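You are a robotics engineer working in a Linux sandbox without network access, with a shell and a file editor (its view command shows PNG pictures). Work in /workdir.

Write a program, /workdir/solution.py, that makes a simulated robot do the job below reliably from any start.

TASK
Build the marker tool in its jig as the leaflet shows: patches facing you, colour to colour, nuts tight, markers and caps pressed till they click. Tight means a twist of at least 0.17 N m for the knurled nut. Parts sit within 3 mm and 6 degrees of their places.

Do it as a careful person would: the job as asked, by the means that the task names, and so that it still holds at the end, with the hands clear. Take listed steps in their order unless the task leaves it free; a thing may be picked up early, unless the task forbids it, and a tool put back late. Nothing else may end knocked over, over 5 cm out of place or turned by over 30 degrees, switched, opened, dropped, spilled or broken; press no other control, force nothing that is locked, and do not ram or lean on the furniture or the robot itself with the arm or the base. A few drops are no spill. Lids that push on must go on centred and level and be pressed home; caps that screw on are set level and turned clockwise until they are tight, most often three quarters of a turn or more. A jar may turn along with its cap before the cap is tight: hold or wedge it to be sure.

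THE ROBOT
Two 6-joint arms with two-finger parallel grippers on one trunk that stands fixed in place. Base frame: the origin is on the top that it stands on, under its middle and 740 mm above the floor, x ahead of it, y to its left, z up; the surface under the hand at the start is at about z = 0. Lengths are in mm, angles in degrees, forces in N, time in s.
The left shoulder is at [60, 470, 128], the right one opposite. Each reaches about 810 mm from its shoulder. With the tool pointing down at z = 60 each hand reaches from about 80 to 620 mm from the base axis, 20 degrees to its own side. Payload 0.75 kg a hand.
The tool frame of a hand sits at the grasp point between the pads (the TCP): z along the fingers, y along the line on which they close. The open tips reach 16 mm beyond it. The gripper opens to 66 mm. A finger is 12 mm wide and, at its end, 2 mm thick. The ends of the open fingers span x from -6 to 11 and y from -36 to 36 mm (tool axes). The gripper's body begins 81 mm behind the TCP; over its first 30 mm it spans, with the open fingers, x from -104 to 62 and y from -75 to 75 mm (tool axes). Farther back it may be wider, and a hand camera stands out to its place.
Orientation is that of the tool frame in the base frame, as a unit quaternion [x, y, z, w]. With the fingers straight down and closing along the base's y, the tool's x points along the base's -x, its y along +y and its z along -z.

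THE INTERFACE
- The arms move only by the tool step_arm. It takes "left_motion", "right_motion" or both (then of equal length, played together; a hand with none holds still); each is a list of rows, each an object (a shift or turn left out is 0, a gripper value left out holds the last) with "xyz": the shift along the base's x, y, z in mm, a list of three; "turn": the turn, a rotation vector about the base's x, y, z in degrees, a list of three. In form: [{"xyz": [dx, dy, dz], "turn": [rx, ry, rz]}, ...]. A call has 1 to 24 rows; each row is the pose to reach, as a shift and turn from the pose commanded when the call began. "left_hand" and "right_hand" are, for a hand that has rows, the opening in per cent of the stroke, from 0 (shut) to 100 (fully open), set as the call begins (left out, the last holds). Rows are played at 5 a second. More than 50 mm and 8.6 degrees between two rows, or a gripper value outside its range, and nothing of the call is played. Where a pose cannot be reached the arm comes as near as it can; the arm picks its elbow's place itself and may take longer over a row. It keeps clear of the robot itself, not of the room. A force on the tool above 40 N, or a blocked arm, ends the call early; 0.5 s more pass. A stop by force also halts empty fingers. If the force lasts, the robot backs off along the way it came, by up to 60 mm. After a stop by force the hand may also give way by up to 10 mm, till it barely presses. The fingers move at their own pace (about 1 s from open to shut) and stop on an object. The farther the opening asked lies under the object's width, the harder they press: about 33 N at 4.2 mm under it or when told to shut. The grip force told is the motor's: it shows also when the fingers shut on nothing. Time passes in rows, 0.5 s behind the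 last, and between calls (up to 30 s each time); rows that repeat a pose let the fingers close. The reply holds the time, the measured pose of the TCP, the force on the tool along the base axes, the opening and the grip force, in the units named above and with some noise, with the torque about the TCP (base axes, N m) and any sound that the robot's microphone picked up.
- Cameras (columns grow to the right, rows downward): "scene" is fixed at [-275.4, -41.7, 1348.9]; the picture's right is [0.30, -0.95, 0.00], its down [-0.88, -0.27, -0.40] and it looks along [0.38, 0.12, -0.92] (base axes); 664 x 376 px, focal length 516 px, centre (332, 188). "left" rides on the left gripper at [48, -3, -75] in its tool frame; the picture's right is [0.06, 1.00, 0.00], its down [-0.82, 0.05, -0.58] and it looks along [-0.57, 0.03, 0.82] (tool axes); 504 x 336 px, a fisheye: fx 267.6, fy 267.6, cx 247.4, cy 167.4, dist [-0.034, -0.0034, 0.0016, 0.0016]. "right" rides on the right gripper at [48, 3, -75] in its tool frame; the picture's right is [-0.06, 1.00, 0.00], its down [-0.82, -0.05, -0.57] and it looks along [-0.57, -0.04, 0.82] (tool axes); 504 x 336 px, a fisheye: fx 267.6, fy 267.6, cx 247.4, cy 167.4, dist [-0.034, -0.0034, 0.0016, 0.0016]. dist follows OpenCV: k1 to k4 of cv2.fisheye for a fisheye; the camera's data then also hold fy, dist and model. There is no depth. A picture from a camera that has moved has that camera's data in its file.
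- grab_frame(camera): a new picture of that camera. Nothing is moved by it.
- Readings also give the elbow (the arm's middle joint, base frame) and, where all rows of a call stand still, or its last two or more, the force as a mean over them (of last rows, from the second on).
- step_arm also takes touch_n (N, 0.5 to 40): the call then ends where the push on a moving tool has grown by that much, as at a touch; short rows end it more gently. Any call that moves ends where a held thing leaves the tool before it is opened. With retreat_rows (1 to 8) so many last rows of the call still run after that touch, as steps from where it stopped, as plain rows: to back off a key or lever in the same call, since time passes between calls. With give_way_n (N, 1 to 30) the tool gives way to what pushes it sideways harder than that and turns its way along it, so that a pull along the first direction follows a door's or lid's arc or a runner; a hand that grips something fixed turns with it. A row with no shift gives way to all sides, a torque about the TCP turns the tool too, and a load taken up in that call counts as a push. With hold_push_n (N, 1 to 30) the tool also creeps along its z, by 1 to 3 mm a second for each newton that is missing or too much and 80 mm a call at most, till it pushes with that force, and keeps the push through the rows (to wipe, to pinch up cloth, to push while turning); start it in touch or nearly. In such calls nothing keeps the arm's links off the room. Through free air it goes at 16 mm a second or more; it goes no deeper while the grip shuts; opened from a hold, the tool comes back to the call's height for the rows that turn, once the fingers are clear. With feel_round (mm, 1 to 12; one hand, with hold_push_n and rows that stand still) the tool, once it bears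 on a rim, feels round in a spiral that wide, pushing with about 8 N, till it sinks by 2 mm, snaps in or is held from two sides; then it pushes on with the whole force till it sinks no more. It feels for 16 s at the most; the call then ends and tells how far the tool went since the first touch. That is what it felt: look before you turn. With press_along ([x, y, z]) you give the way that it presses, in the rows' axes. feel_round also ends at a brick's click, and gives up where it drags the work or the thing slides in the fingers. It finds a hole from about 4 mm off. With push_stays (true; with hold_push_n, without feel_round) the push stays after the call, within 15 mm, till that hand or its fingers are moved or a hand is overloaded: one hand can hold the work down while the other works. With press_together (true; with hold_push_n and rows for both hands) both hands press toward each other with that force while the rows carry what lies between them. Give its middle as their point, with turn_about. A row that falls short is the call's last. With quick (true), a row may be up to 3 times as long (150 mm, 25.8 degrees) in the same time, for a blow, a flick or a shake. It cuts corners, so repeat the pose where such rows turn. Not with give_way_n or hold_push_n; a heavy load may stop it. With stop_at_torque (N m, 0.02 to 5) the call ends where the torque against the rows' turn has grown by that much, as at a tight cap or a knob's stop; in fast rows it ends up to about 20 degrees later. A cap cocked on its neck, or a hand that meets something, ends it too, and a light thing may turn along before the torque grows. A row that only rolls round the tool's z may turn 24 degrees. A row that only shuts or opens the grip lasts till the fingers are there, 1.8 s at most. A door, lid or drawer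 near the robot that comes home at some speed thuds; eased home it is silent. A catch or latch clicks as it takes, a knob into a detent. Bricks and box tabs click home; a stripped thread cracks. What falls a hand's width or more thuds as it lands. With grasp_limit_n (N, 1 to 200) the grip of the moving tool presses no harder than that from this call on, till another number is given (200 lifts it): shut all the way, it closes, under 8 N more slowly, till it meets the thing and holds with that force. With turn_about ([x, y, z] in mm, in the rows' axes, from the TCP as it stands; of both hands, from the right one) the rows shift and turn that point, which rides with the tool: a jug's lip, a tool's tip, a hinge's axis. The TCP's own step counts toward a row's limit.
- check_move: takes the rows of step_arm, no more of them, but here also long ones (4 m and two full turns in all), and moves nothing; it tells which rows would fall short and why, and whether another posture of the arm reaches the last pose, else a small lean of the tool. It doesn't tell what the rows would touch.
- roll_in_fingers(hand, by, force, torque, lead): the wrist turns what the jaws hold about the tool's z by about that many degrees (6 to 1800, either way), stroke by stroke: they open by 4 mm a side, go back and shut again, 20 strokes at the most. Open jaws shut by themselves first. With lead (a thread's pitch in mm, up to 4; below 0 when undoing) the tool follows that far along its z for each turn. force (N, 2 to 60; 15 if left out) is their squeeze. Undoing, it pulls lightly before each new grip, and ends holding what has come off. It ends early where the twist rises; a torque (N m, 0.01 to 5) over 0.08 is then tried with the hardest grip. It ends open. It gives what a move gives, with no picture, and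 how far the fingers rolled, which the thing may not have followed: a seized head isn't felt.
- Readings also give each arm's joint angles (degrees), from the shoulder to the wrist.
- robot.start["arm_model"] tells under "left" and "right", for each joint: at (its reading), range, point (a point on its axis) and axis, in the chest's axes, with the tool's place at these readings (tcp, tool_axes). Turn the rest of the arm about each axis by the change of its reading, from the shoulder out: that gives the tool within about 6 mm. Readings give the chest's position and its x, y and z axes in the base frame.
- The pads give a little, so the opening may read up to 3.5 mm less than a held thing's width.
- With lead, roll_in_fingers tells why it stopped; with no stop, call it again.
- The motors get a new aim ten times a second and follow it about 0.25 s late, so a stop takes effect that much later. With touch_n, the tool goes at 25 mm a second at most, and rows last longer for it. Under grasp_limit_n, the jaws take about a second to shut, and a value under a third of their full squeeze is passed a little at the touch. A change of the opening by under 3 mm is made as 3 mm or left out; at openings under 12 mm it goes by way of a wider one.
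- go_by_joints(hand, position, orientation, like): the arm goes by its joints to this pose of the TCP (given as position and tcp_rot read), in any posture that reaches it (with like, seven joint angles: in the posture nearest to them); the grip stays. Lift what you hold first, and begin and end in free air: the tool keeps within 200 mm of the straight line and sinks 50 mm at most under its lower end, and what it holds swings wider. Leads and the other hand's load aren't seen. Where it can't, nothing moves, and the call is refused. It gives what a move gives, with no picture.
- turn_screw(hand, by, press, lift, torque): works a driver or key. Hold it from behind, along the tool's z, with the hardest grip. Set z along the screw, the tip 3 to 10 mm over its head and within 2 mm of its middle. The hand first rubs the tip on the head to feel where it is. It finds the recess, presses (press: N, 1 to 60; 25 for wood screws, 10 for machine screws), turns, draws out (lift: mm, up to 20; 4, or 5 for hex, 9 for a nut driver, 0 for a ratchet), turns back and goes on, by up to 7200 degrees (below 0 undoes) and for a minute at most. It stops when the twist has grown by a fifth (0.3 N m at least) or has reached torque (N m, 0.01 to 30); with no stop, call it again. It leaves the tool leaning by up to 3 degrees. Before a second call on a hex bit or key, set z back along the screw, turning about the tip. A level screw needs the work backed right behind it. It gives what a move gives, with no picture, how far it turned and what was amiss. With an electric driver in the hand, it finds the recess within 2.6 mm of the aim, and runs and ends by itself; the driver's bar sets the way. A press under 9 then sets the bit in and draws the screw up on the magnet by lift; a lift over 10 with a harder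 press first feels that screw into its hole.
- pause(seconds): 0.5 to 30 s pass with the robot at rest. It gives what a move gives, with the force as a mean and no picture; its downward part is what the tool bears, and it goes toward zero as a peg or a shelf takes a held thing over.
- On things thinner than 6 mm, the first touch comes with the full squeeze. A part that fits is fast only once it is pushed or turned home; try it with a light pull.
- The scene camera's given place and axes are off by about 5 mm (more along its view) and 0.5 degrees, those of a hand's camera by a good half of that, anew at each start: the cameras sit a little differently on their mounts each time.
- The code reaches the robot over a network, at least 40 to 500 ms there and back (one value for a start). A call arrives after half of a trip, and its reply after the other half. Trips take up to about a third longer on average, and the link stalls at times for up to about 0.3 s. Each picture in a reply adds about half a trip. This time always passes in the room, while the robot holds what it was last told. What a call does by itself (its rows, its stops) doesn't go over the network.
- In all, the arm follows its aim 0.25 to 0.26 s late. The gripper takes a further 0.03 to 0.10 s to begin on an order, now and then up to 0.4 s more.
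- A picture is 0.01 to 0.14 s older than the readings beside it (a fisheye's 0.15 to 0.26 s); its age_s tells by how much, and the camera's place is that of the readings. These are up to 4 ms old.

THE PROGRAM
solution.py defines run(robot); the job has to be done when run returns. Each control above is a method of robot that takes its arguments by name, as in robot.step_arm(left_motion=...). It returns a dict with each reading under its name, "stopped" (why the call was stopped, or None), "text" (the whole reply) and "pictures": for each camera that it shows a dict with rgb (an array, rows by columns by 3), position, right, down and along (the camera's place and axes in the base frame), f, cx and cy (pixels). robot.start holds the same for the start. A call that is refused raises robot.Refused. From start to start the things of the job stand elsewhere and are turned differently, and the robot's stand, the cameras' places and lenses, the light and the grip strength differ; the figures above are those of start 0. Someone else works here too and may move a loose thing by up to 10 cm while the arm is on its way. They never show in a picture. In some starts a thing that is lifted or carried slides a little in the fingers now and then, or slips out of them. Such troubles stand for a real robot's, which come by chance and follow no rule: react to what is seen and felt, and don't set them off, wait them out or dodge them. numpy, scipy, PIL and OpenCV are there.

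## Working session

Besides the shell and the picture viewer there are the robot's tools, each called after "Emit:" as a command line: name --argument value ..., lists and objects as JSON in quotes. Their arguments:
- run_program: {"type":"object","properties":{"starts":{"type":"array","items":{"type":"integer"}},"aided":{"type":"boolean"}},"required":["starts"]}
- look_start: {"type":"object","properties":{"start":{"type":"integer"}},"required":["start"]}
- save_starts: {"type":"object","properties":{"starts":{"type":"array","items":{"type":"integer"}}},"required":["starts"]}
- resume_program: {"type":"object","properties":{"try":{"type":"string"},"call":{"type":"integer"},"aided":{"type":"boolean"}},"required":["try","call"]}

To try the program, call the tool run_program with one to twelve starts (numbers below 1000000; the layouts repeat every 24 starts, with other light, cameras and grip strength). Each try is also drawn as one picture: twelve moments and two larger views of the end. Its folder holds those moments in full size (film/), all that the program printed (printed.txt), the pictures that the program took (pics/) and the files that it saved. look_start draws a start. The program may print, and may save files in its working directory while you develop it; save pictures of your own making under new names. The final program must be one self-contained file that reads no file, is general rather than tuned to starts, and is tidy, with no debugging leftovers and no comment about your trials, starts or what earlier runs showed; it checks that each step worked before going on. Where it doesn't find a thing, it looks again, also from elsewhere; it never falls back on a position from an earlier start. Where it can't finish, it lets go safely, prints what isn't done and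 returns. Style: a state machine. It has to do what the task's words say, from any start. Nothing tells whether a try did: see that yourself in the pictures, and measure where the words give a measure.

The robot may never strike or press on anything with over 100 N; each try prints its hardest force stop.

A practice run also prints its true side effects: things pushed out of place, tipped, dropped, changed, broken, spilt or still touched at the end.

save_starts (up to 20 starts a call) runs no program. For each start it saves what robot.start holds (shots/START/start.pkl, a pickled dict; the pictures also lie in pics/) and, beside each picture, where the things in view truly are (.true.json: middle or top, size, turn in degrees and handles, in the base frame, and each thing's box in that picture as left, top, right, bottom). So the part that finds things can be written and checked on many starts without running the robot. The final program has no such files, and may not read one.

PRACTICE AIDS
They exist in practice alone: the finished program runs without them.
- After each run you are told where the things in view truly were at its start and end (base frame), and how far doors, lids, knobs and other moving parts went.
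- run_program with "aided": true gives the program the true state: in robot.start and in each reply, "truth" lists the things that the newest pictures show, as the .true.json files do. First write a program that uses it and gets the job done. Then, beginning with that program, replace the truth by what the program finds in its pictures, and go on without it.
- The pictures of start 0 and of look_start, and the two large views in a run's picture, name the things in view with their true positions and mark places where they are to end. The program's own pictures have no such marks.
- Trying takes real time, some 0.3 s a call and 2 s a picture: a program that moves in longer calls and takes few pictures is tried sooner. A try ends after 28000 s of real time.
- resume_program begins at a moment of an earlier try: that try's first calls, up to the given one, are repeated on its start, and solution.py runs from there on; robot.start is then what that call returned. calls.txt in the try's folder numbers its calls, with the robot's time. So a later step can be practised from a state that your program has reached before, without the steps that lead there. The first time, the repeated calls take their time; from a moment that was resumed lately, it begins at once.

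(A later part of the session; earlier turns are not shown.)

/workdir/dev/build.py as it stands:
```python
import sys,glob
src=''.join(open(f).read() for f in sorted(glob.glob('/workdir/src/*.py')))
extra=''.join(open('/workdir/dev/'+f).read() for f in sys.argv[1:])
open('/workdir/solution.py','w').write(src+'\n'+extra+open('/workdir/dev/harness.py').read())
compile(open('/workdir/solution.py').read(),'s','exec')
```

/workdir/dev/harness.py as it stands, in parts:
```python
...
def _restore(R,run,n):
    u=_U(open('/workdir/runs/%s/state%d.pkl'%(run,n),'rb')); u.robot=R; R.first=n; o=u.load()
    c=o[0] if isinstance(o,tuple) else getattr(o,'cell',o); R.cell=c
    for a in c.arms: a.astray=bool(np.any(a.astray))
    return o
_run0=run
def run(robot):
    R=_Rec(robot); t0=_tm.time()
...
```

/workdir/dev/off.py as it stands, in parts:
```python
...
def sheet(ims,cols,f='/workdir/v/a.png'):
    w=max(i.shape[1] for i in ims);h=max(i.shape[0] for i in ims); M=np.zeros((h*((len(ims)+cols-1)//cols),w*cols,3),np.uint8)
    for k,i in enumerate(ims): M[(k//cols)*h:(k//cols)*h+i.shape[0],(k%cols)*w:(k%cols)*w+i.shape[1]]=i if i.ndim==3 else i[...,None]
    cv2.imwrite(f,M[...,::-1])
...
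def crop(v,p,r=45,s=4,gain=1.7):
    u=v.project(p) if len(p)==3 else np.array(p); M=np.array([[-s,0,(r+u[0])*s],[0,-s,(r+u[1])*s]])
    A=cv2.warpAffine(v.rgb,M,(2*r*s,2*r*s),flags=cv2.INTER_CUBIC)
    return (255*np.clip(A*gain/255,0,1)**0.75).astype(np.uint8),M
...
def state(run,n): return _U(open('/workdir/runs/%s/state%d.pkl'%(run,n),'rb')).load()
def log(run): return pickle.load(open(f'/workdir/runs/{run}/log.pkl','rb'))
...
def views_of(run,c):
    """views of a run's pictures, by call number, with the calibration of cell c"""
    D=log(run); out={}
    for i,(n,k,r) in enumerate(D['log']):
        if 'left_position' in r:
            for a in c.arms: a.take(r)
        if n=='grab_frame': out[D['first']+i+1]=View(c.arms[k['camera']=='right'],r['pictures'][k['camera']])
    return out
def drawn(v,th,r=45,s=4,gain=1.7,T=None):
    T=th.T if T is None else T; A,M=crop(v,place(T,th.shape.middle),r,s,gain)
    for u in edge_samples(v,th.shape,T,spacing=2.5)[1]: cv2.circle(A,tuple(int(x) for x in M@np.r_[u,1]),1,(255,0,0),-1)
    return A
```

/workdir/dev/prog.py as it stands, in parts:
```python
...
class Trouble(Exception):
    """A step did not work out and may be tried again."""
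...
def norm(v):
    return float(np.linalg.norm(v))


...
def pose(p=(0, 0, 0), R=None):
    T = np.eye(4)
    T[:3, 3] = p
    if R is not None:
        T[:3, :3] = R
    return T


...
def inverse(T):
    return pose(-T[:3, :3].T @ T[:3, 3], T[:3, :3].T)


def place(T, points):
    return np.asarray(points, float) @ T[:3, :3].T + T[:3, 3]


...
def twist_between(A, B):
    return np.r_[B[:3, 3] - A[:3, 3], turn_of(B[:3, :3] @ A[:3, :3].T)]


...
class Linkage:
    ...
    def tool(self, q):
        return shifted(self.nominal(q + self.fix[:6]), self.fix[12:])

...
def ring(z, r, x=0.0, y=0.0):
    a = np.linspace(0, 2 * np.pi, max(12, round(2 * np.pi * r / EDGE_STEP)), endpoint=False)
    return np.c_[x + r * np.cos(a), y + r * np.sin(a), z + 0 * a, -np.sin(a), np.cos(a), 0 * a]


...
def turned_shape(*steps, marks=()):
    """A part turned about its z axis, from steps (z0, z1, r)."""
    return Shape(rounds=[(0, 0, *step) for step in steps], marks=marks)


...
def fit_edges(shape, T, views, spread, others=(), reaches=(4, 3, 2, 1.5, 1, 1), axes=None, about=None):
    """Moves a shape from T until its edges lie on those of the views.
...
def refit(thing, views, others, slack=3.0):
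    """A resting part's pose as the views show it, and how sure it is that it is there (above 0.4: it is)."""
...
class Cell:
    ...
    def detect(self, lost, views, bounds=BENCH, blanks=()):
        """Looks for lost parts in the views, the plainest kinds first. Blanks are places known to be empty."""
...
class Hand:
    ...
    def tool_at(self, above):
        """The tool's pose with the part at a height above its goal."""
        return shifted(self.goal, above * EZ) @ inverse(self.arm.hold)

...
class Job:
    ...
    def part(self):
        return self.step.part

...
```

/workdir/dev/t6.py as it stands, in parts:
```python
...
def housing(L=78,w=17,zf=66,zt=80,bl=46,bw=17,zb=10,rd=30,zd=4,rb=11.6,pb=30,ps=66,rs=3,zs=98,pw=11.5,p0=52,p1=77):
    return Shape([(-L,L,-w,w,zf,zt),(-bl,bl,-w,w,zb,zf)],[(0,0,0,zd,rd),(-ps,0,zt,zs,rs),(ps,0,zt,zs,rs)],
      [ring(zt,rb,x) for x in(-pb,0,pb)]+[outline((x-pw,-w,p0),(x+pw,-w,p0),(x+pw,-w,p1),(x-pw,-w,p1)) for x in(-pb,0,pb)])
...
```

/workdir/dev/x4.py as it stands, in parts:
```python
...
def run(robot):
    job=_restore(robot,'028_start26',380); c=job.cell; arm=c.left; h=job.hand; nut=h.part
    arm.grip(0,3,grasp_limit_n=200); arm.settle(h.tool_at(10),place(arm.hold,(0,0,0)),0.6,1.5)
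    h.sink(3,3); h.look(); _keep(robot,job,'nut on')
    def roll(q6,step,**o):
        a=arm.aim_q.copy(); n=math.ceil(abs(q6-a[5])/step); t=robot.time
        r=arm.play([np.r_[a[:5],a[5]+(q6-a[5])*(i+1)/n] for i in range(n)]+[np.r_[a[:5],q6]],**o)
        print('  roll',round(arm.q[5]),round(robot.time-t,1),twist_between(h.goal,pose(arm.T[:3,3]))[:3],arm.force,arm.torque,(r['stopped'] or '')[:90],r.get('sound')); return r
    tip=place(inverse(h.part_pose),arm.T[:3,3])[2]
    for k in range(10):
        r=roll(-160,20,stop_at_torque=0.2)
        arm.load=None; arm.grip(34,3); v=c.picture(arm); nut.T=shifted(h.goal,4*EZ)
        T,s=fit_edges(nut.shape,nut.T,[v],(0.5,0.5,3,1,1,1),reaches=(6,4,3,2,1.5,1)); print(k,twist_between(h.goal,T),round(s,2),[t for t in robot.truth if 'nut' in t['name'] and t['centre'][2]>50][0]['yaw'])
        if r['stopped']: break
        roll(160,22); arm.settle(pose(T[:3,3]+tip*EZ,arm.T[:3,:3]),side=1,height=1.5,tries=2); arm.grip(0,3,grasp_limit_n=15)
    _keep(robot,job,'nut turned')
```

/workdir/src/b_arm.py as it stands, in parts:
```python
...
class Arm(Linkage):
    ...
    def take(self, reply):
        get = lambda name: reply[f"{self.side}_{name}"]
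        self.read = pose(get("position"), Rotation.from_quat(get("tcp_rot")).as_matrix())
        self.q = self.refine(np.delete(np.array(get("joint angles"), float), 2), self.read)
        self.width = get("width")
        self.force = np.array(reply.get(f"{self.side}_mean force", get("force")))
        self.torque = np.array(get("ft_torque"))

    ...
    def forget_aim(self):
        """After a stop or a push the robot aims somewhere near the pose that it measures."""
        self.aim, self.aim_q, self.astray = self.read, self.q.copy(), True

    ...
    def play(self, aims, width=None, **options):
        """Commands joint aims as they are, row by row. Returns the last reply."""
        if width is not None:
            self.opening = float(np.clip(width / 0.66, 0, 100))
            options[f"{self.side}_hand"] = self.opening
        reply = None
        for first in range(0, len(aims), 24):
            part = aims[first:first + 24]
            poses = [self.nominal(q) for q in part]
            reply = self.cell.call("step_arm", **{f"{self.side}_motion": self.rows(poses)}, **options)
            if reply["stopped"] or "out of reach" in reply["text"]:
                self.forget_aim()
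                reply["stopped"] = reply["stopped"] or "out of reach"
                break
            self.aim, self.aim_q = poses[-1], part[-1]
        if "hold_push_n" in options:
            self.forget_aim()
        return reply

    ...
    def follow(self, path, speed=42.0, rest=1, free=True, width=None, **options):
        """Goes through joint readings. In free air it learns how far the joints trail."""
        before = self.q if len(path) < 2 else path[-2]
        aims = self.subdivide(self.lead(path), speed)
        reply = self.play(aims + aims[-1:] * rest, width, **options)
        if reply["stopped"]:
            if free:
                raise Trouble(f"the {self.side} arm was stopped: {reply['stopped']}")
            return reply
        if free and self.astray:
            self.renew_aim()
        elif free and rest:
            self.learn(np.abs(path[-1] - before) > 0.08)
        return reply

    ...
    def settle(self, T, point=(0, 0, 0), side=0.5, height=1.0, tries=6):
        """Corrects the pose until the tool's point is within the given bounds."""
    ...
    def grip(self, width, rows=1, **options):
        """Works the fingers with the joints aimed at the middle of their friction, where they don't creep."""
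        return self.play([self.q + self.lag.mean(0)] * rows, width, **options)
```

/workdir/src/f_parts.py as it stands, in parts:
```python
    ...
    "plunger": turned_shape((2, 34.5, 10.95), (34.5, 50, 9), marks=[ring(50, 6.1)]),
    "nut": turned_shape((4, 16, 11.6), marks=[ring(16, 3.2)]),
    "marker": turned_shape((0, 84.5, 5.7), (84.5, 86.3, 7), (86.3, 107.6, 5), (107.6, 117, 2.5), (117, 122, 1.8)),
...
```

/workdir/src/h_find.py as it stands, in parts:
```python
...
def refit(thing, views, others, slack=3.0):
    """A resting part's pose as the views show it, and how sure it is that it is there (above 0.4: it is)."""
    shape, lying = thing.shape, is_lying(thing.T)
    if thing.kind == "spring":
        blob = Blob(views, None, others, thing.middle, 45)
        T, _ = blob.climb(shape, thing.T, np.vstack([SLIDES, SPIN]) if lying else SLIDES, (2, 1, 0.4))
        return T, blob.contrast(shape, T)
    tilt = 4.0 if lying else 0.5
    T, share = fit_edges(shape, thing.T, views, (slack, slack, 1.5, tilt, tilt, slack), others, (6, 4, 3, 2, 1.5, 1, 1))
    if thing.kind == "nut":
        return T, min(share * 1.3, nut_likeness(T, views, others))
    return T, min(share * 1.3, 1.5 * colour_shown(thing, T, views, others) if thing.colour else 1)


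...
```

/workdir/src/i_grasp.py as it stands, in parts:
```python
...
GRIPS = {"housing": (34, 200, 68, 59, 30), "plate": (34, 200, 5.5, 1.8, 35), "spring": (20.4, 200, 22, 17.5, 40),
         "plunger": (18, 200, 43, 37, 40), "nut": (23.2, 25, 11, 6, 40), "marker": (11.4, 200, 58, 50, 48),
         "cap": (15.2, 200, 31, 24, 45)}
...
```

View /workdir/runs/029_start26/film.png

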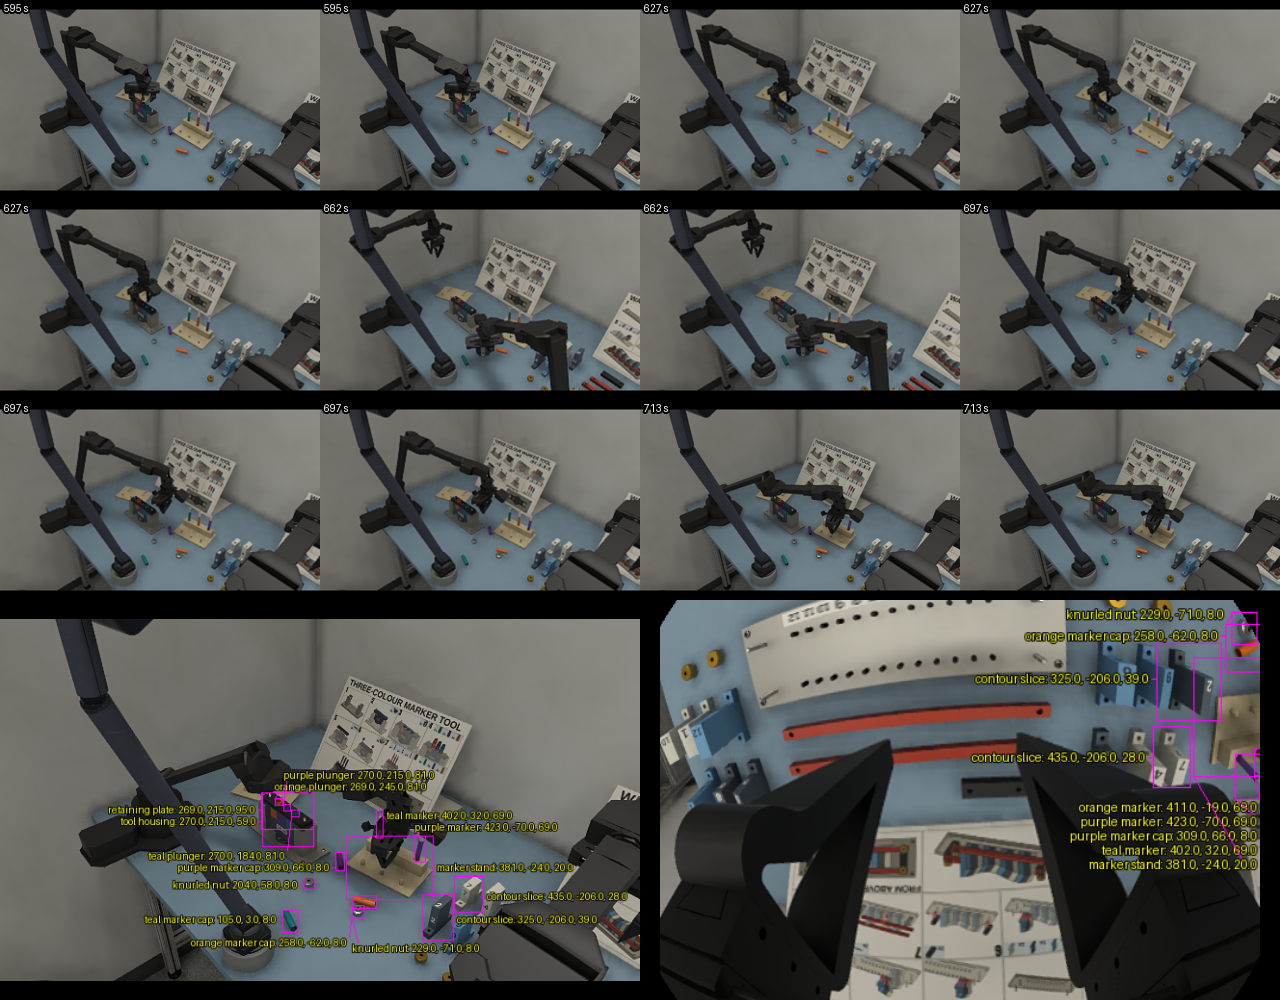

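```bash
cd /workdir; python3 - <<'E'
s=open('src/b_arm.py').read()
s=s.replace('''            self.aim, self.aim_q = poses[-1], part[-1]
''','''            self.aim, self.aim_q = poses[-1], part[-1]
''')
s=s.replace('''        if free and self.astray:
''','''        if free and rest and norm(self.aim[:3, 3] - self.read[:3, 3]) > 35:
            self.forget_aim()
            raise Trouble(f"the {self.side} arm did not get where it was sent")
        if free and self.astray:
''')
open('src/b_arm.py','w').write(s)
s=open('dev/harness.py').read()
s=s.replace("    for a in c.arms: a.astray=bool(np.any(a.astray))\n","""    for a in c.arms:
        a.astray=bool(np.any(a.astray)); was=a.read[:3,3]; a.take(R.start)
        if norm(was-a.read[:3,3])>3: print('REPLAY DIVERGED',a.side,was,a.read[:3,3]); a.forget_aim()
""")
open('dev/harness.py','w').write(s)
s=open('dev/x4.py').read()
s=s.replace('''    job=_restore(robot,'028_start26',380); c=job.cell; arm=c.left; h=job.hand; nut=h.part
    arm.grip(0,3,grasp_limit_n=200); arm.settle(h.tool_at(10),place(arm.hold,(0,0,0)),0.6,1.5)
''','''    job=_restore(robot,'028_start26',335); c=job.cell; arm=c.left; c.right.astray=True; S=job.steps; S[8].part,S[9].part=S[9].part,S[8].part
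    c.detect([s.part for s in S if s.part.kind=='marker'],c.views)
    job.run(job.choose); h=job.hand; nut=h.part
''')
open('dev/x4.py','w').write(s)
s=open('src/i_grasp.py').read()
s=s.replace('"nut": (23.2, 25,','"nut": (23.2, 200,')
open('src/i_grasp.py','w').write(s)
E
python3 dev/build.py x4.py
```

```text
(no output)
```

Emit:
resume_program --try "028_start26" --call 335 --aided true

```text
start 26: the program ran to its end; ended at 762 s after 70 calls; force stops 0; side effects: none; picture: runs/030_start26/film.png
truly, at the start (base frame, mm): tool housing middle [402.0, 161.0, 49.0], turned 169.0 degrees; retaining plate middle [393.0, 430.0, 21.0], turned -67.0 degrees; coil spring middle [171.0, 155.0, 15.0], turned 155.0 degrees; orange plunger middle [528.0, 539.0, 25.0], turned 155.0 degrees; coil spring middle [173.0, 358.0, 15.0], turned 122.0 degrees; purple plunger middle [120.0, 267.0, 25.0], turned 130.0 degrees; coil spring middle [516.0, 466.0, 15.0], turned 14.0 degrees; teal plunger middle [439.0, 243.0, 25.0], turned -77.0 degrees; orange marker middle [405.0, -19.0, 69.0], turned 96.0 degrees; orange marker cap middle [258.0, -62.0, 8.0], turned 118.0 degrees; purple marker middle [411.0, -70.0, 69.0], turned 96.0 degrees; purple marker cap middle [308.0, 66.0, 8.0], turned -36.0 degrees; teal marker middle [399.0, 33.0, 69.0], turned 96.0 degrees; teal marker cap middle [105.0, 3.0, 8.0], turned 72.0 degrees; knurled nut middle [204.0, 58.0, 8.0], turned -116.0 degrees; knurled nut middle [430.0, -145.0, 8.0], turned 127.0 degrees
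truly, at the end (base frame, mm): tool housing middle [270.0, 215.0, 59.0], turned -90.0 degrees; retaining plate middle [381.0, 366.0, 18.0], turned -70.0 degrees; orange plunger middle [270.0, 245.0, 81.0], turned 104.0 degrees; purple plunger middle [270.0, 214.0, 81.0], turned 125.0 degrees; teal plunger middle [270.0, 184.0, 81.0], turned -96.0 degrees; orange marker middle [405.0, -19.0, 69.0], turned 96.0 degrees; orange marker cap middle [258.0, -62.0, 8.0], turned 118.0 degrees; purple marker middle [411.0, -70.0, 69.0], turned 96.0 degrees; purple marker cap middle [308.0, 66.0, 8.0], turned -36.0 degrees; teal marker middle [399.0, 33.0, 69.0], turned 96.0 degrees; teal marker cap middle [105.0, 3.0, 8.0], turned 72.0 degrees; knurled nut middle [270.0, 281.0, 108.0], turned -113.0 degrees; knurled nut middle [430.0, -145.0, 8.0], turned 127.0 degrees; peg board middle [364.0, 418.0, 10.0], turned -67.0 degrees; clamp bar middle [368.0, -541.0, 8.0], turned -91.0 degrees; contour slice middle [325.0, -310.0, 31.0], turned -91.0 degrees
te
nut left  cost 4.1 lean 0 43.2 43.2
  pick nut [ 0.72 -2.37 -5.84 -0.1  -0.08 -0.  ] 0.77
  pick nut [ 0.27 -0.57 -0.63 -0.45 -0.01 -0.02] 0.84
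  grip 21.3 [ 0.9   2.68  1.64 -0.19  0.43  0.26]
  hold [-0.33  0.94 -1.48  0.42 -0.34  0.  ] [0.49 0.47 0.16] 21.3
  hold [ 3.02 -0.19 -2.76  0.31  5.13 -0.02] [0.58 0.56 0.29] 21.3
  anchor [ 0.91  0.46 -0.36  0.01  0.01  0.06] 0.54
  hold [ 0.53 -0.05 -1.08  0.07  0.31 -0.01] [0.6  0.58 0.23] 21.3
  anchor [ 0.77  0.2  -0.37  0.01  0.01 -0.01] 0.4
  aligned True [-0.03  0.27 10.46] [ 0.11  0.13 -0.1 ]
not done: nut, nut, teal marker, purple marker, orange marker, teal cap, purple cap, orange cap
  sink 3 [ 0.98 -0.41  3.69 -0.05 -0.2   0.03] [ 0.5  1.  11.7] None None
  hold [ 0.58 -0.15 -1.39  0.37  2.99 -0.05] [0.7  0.3  0.25] 21.3
[358 t=663] nut on
  roll -160 3.2 [-3.19  0.51 19.38] [-4.7  6.6 10.9] [0.32 0.12 0.04]  None
0 [-0.47 -1.69  6.43  1.07  1.53 -0.  ] 0.53 141.0
  roll 160 4.6 [-2.07  0.41 19.3 ] [ 1.8 -1.  -0.3] [0.01 0.09 0.01]  None
  roll -160 4.2 [ 0.13 -0.05 25.68] [-2.1  2.   0.1] [0.22 0.09 0.04]  None
1 [-0.84 -2.05  4.14 -1.62  0.35  0.  ] 0.52 -174.0
  roll 160 4.6 [ 0.74 -0.25 25.8 ] [-0.2 -1.3 -0.1] [ 0.05 -0.05 -0.06]  None
  roll -159 4.4 [-1.   -0.7  21.08] [-0.1  0.3 -0.4] [0.16 0.16 0.05]  None
2 [-0.45 -1.97  3.73 -0.38 -1.52 -0.  ] 0.54 -128.0
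  roll 160 4.7 [-0.09 -0.6  21.39] [ 0.6 -1.6  0.7] [ 0.23  0.17 -0.05]  None
  roll -160 4.3 [ 0.1  -0.6  22.08] [-1.2  0.5 -0.6] [0.3  0.08 0.02]  None
3 [-0.53 -2.09  2.93 -0.61 -0.78  0.  ] 0.56 -84.0
  roll 159 4.7 [ 0.51 -0.8  22.5 ] [-0.6  0.3 -1.6] [-0.06 -0.17 -0.01]  None
  roll -159 4.2 [-0.54 -0.58 19.05] [-0.6  4.1 -0.3] [0.11 0.17 0.04]  None
4 [-0.45 -1.87  1.84  0.12 -2.   -0.  ] 0.59 -38.0
  roll 160 4.7 [ 0.38 -0.99 19.47] [ 1.5 -0.4  0.3] [ 0.02  0.01 -0.01]  None
  roll -160 4.3 [-0.44 -0.77 18.95] [ 1.3 -1.  -0.4] [0.25 0.09 0.04]  None
5 [-0.42 -2.    1.3  -0.41 -1.63 -0.  ] 0.56 6.0
  roll 160 4.6 [-0.04 -0.88 19.35] [ 0.2 -0.4 -0.6] [0.01 0.02 0.02]  None
  roll -160 4.2 [-0.77 -0.48 18.42] [-0.5  0.3  0.3] [0.28 0.05 0.01]  None
6 [-0.53 -2.03 -0.3  -0.42 -1.68 -0.  ] 0.57 51.0
  roll 160 4.6 [-0.76 -0.48 18.93] [-0.3  1.4 -2.4] [-0.18 -0.25 -0.02]  None
  roll -29 3.1 [-1.08  2.91 15.96] [-3.6  4.   4.5] [-0.17 -0.17 -0.12] stopped in row 11 (left hand): the torque grew by the amount asked; the commanded pose is  None
7 [ 0.85 -0.78 -0.63  1.9   0.48  0.01] 0.6 -113.0
[405 t=761] nut turned
real 96 s cpu 4 s
```

```bash
cd /workdir/dev; cat > t33.py <<'E'
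from off import *
job=state('028_start26',335); c=job.cell; V=views_of('030_start26',c); ks=sorted(V); print(ks)
nut=job.steps[9].part; print(nut.T[:3,3]); D=log('030_start26'); ims=[]
for k in ks[:2]:
    T,s=fit_edges(nut.shape,pose(nut.T[:3,3]*(1,1,0)),[V[k]],(3,3,0.01,.1,.1,.1),reaches=(6,4,3,2,1.5,1,1)); print(T[:3,3],s); ims.append(drawn(V[k],nut,40,5,T=T))
    T,s=refit(nut,[V[k]],[]); print(T[:3,3],s); ims.append(drawn(V[k],nut,40,5,T=T))
for k in ks[2:6]:
    hold=D['log'][k-335][2]['_arms'][0]['hold']; print(hold[:3,3]); ims.append(drawn(V[k],nut,50,4,T=V[k].tool@hold))
for k in ks[6:10]: ims.append(crop(V[k],place(job.housing.T,(-66,0,100)),50,4)[0])
sheet(ims,4)
E
python3 t33.py
```

```text
[338, 340, 348, 351, 354, 358, 361, 368, 374, 381, 387, 393, 399, 405]
[202.37  55.37  -0.64]
[203.53  55.04  -0.  ] 0.4589953541427038
[203.09  53.    -6.47] 0.7692307692307692
[203.91  55.53  -0.  ] 0.48217688762348543
[203.48  53.02  -6.02] 0.7692307692307692
[ 1.07  0.97 21.66]
[ 4.09  0.78 18.89]
[ 4.62  0.73 17.81]
[ 5.2   0.58 16.42]
```

View /workdir/v/a.png

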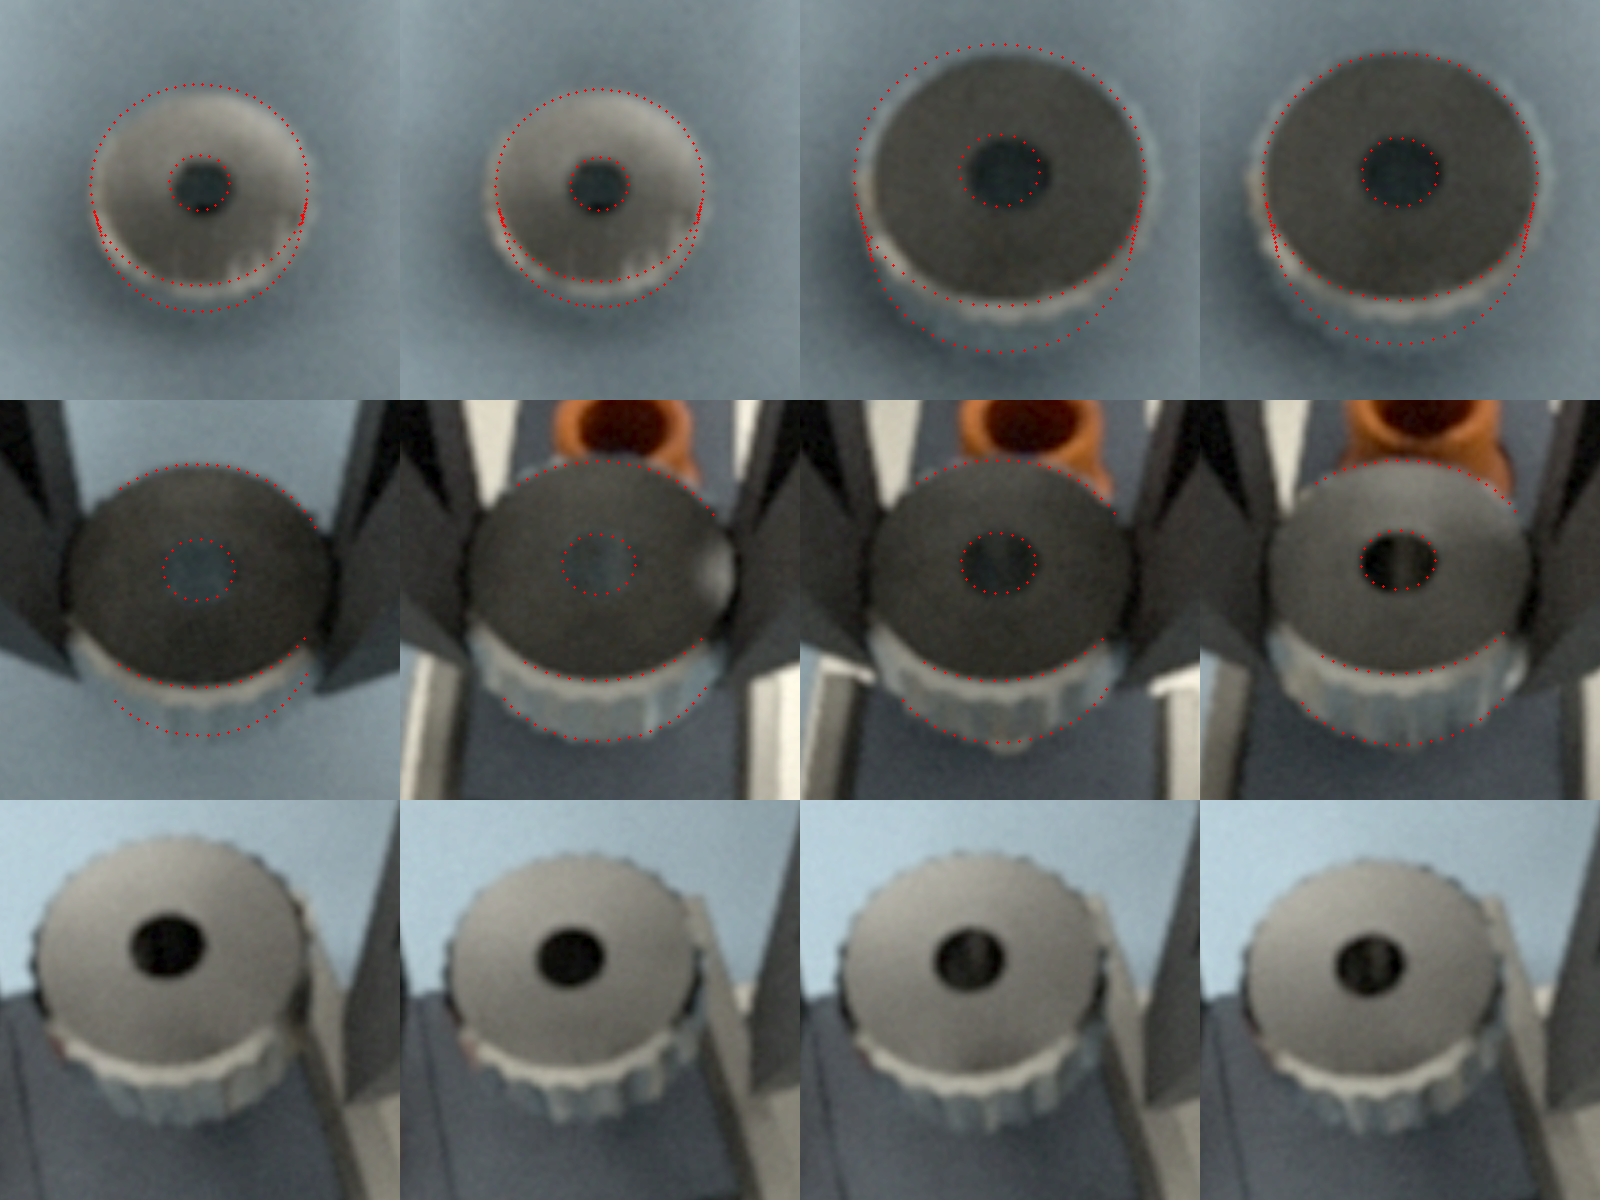

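```bash
cd /workdir; python3 - <<'E'
s=open('src/f_parts.py').read()
s=s.replace('turned_shape((4, 16, 11.6), marks=[ring(16, 3.2)])','turned_shape((4, 15, 11.9), (15, 16, 11.05), marks=[ring(16, 3.0)])')
open('src/f_parts.py','w').write(s)
s=open('src/h_find.py').read()
s=s.replace('''    tilt = 4.0 if lying else 0.5
    T, share = fit_edges(shape, thing.T, views, (slack, slack, 1.5, tilt, tilt, slack),''','''    tilt, rise = 4.0 if lying else 0.5, 0.25 if thing.kind == "nut" else 0.7
    T, share = fit_edges(shape, thing.T, views, (slack, slack, rise, tilt, tilt, slack),''')
open('src/h_find.py','w').write(s)
E
cd dev; cat > t33.py <<'E'
from off import *
job=state('028_start26',335); c=job.cell; ims=[]
for run,nut,hov,hand in (('030_start26',job.steps[9].part,(338,340),(348,351,354,358)),('028_start26',job.steps[8].part,None,None)):
    V=views_of(run,c); ks=sorted(V); D=log(run); print(ks)
    if hov is None: hov=[k for k in ks if 335<k<345]; hand=[k for k in ks if 345<k<352 or 365<k<384]
    for k in hov:
        T,s=refit(nut,[V[k]],[]); print(T[:3,3],s); ims.append(drawn(V[k],nut,40,4,T=T))
    for k in hand:
        v=V[k]; h0=D['log'][[j for j in ks if j<=k and j in (348,366)][-1]-D['first']-1][2]['_arms'][v.arm.side=='right']['hold']
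        for sp in((1.5,.5,1.5,1,3,1),(0.7,.4,1.5,1,2,1)):
            T,s=fit_edges(nut.shape,v.tool@h0,[v],sp,reaches=(8,5,3,2,1.5,1,1),axes=v.tool[:3,:3],about=(0,0,11)); print(k,twist_between(h0,inverse(v.tool)@T),round(s,2))
        ims.append(drawn(v,nut,40,4,T=T))
sheet(ims,5)
E
python3 t33.py
```

```text
[338, 340, 348, 351, 354, 358, 361, 368, 374, 381, 387, 393, 399, 405]
[202.96  55.    -0.67] 0.7047136541598584
[203.27  55.4   -0.88] 0.7692307692307692
348 [ 0.56  0.81 -3.57  0.2  -1.09  0.  ] 0.5
348 [ 0.51  0.78 -3.49  0.24 -1.09  0.  ] 0.5
351 [ 2.02  0.7  -4.7   0.27  1.65 -0.01] 0.52
351 [ 1.73  0.61 -4.35  0.42  1.14 -0.01] 0.51
354 [ 1.51  0.59 -4.42  0.44  0.41 -0.01] 0.5
354 [ 0.77  0.45 -3.61  0.61 -0.67 -0.  ] 0.47
358 [ 1.82  0.51 -5.38  0.74  3.26 -0.05] 0.55
358 [ 0.66  0.37 -4.03  1.09  1.58 -0.04] 0.51
[315, 317, 321, 324, 329, 335, 338, 340, 348, 351, 360, 362, 366, 370, 374, 383, 385, 387]
[ 426.71 -150.58   -1.89] 0.7692307692307692
[ 426.4  -150.84   -1.82] 0.7692307692307692
348 [-0.9  -0.67 -0.31  0.1  -2.58 -0.02] 0.7
348 [-0.79 -0.65 -0.45  0.18 -2.34 -0.04] 0.7
351 [-1.14 -0.74 -0.07 -0.01 -3.26  0.  ] 0.66
351 [-0.98 -0.74 -0.25  0.08 -2.9  -0.02] 0.66
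366 [-0.43  0.65 -1.83  0.24 -1.19  0.  ] 0.59
366 [-0.39  0.63 -1.86  0.21 -1.07  0.  ] 0.59
370 [-0.13  0.77 -1.45  0.1   0.23 -0.  ] 0.53
370 [-0.13  0.73 -1.51  0.18  0.08 -0.  ] 0.53
374 [ 0.24  0.64 -3.16 -0.02 -0.92  0.  ] 0.58
374 [ 0.18  0.58 -3.05  0.13 -0.96  0.  ] 0.58
383 [ 0.81  0.69 -6.82  0.25  0.86 -0.  ] 0.58
383 [ 0.71  0.65 -6.68  0.3   0.84 -0.  ] 0.58
```

View /workdir/v/a.png

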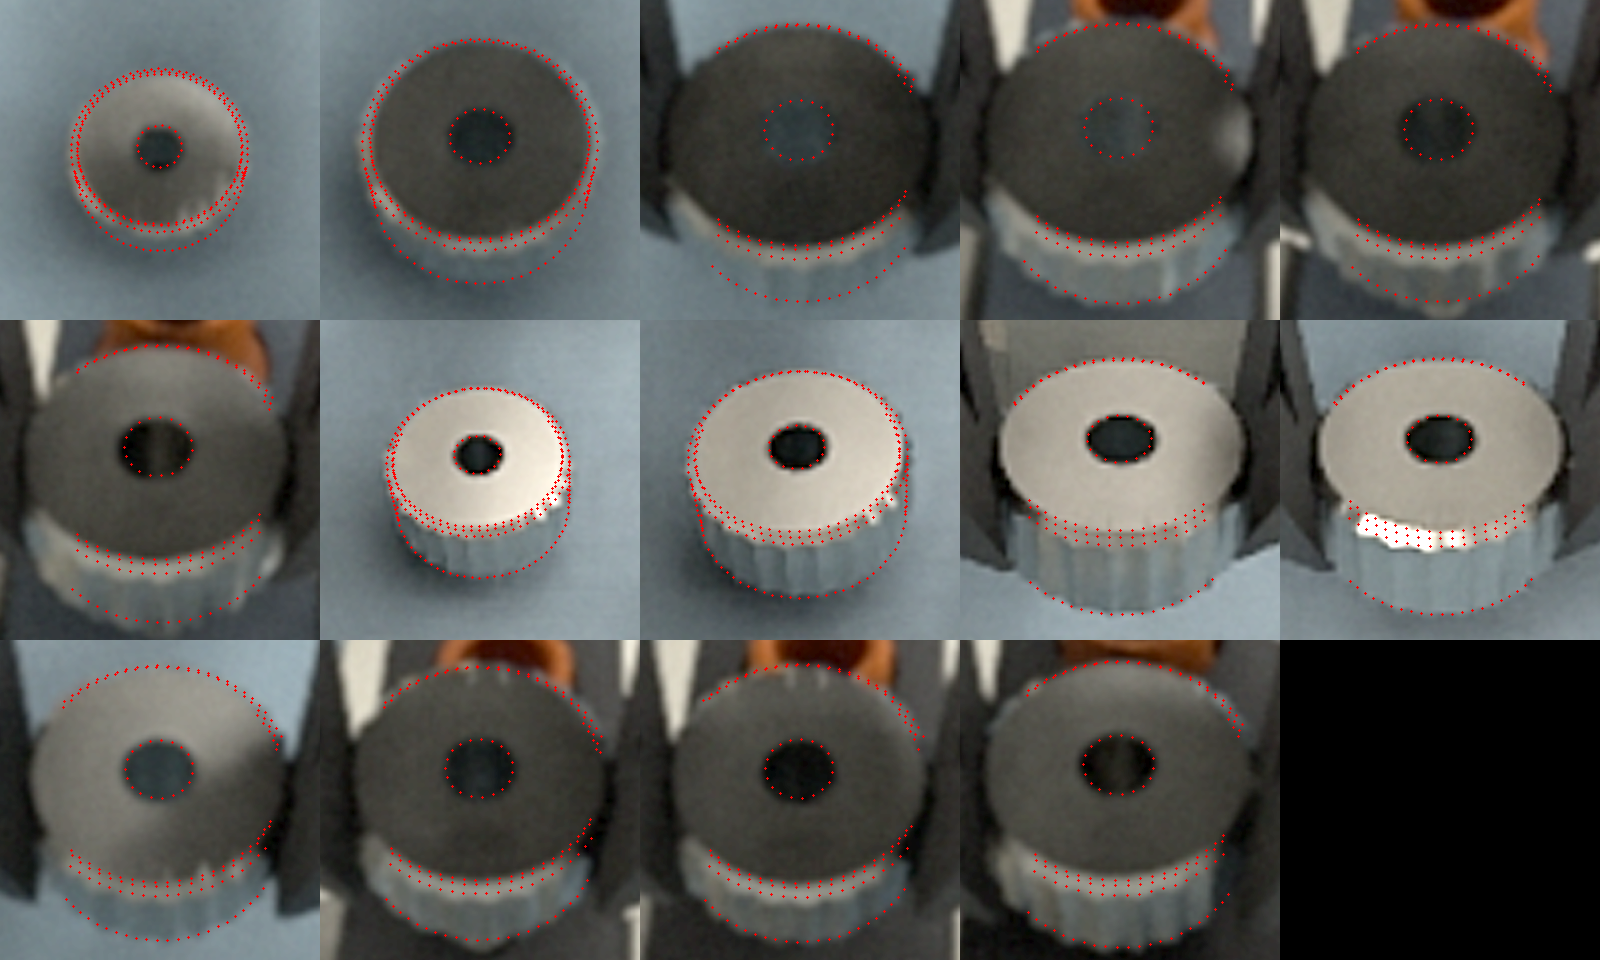

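```bash
cd /workdir; ls; wc -l src/*.py dev/*.py
```

```text
dev
pics
runs
shots
solution.py
src
start0
v
   215 src/a_core.py
   158 src/b_arm.py
   189 src/c_view.py
   131 src/d_shapes.py
   113 src/e_fit.py
    40 src/f_parts.py
   115 src/g_room.py
   376 src/h_find.py
   169 src/i_grasp.py
   142 src/k_cell.py
   127 src/l_hands.py
   181 src/m_job.py
    62 dev/ba.py
     5 dev/build.py
    16 dev/cam0.py
    38 dev/dims.py
    12 dev/e1.py
    48 dev/e2.py
    21 dev/e3.py
    44 dev/e4.py
    10 dev/e5.py
    37 dev/fitk.py
    47 dev/harness.py
    27 dev/kin0.py
    74 dev/lib0.py
    20 dev/mont.py
    93 dev/off.py
    25 dev/ortho.py
  1956 dev/prog.py
   391 dev/t.py
     6 dev/t1.py
    12 dev/t10.py
    34 dev/t11.py
     3 dev/t12.py
    10 dev/t13.py
    26 dev/t14.py
    20 dev/t15.py
    13 dev/t16.py
    16 dev/t17.py
     9 dev/t18.py
     7 dev/t2.py
     8 dev/t20.py
    27 dev/t21.py
     8 dev/t22.py
     5 dev/t3.py
    14 dev/t30.py
     7 dev/t31.py
    10 dev/t32.py
    13 dev/t33.py
    18 dev/t4.py
    14 dev/t5.py
    19 dev/t6.py
    28 dev/t7.py
    24 dev/t8.py
     6 dev/t9.py
     7 dev/truth.py
     5 dev/wd.py
    19 dev/x1.py
    16 dev/x2.py
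    39 dev/x3.py
    20 dev/x4.py
    12 dev/x5.py
    47 dev/xlib.py
  5404 total
```

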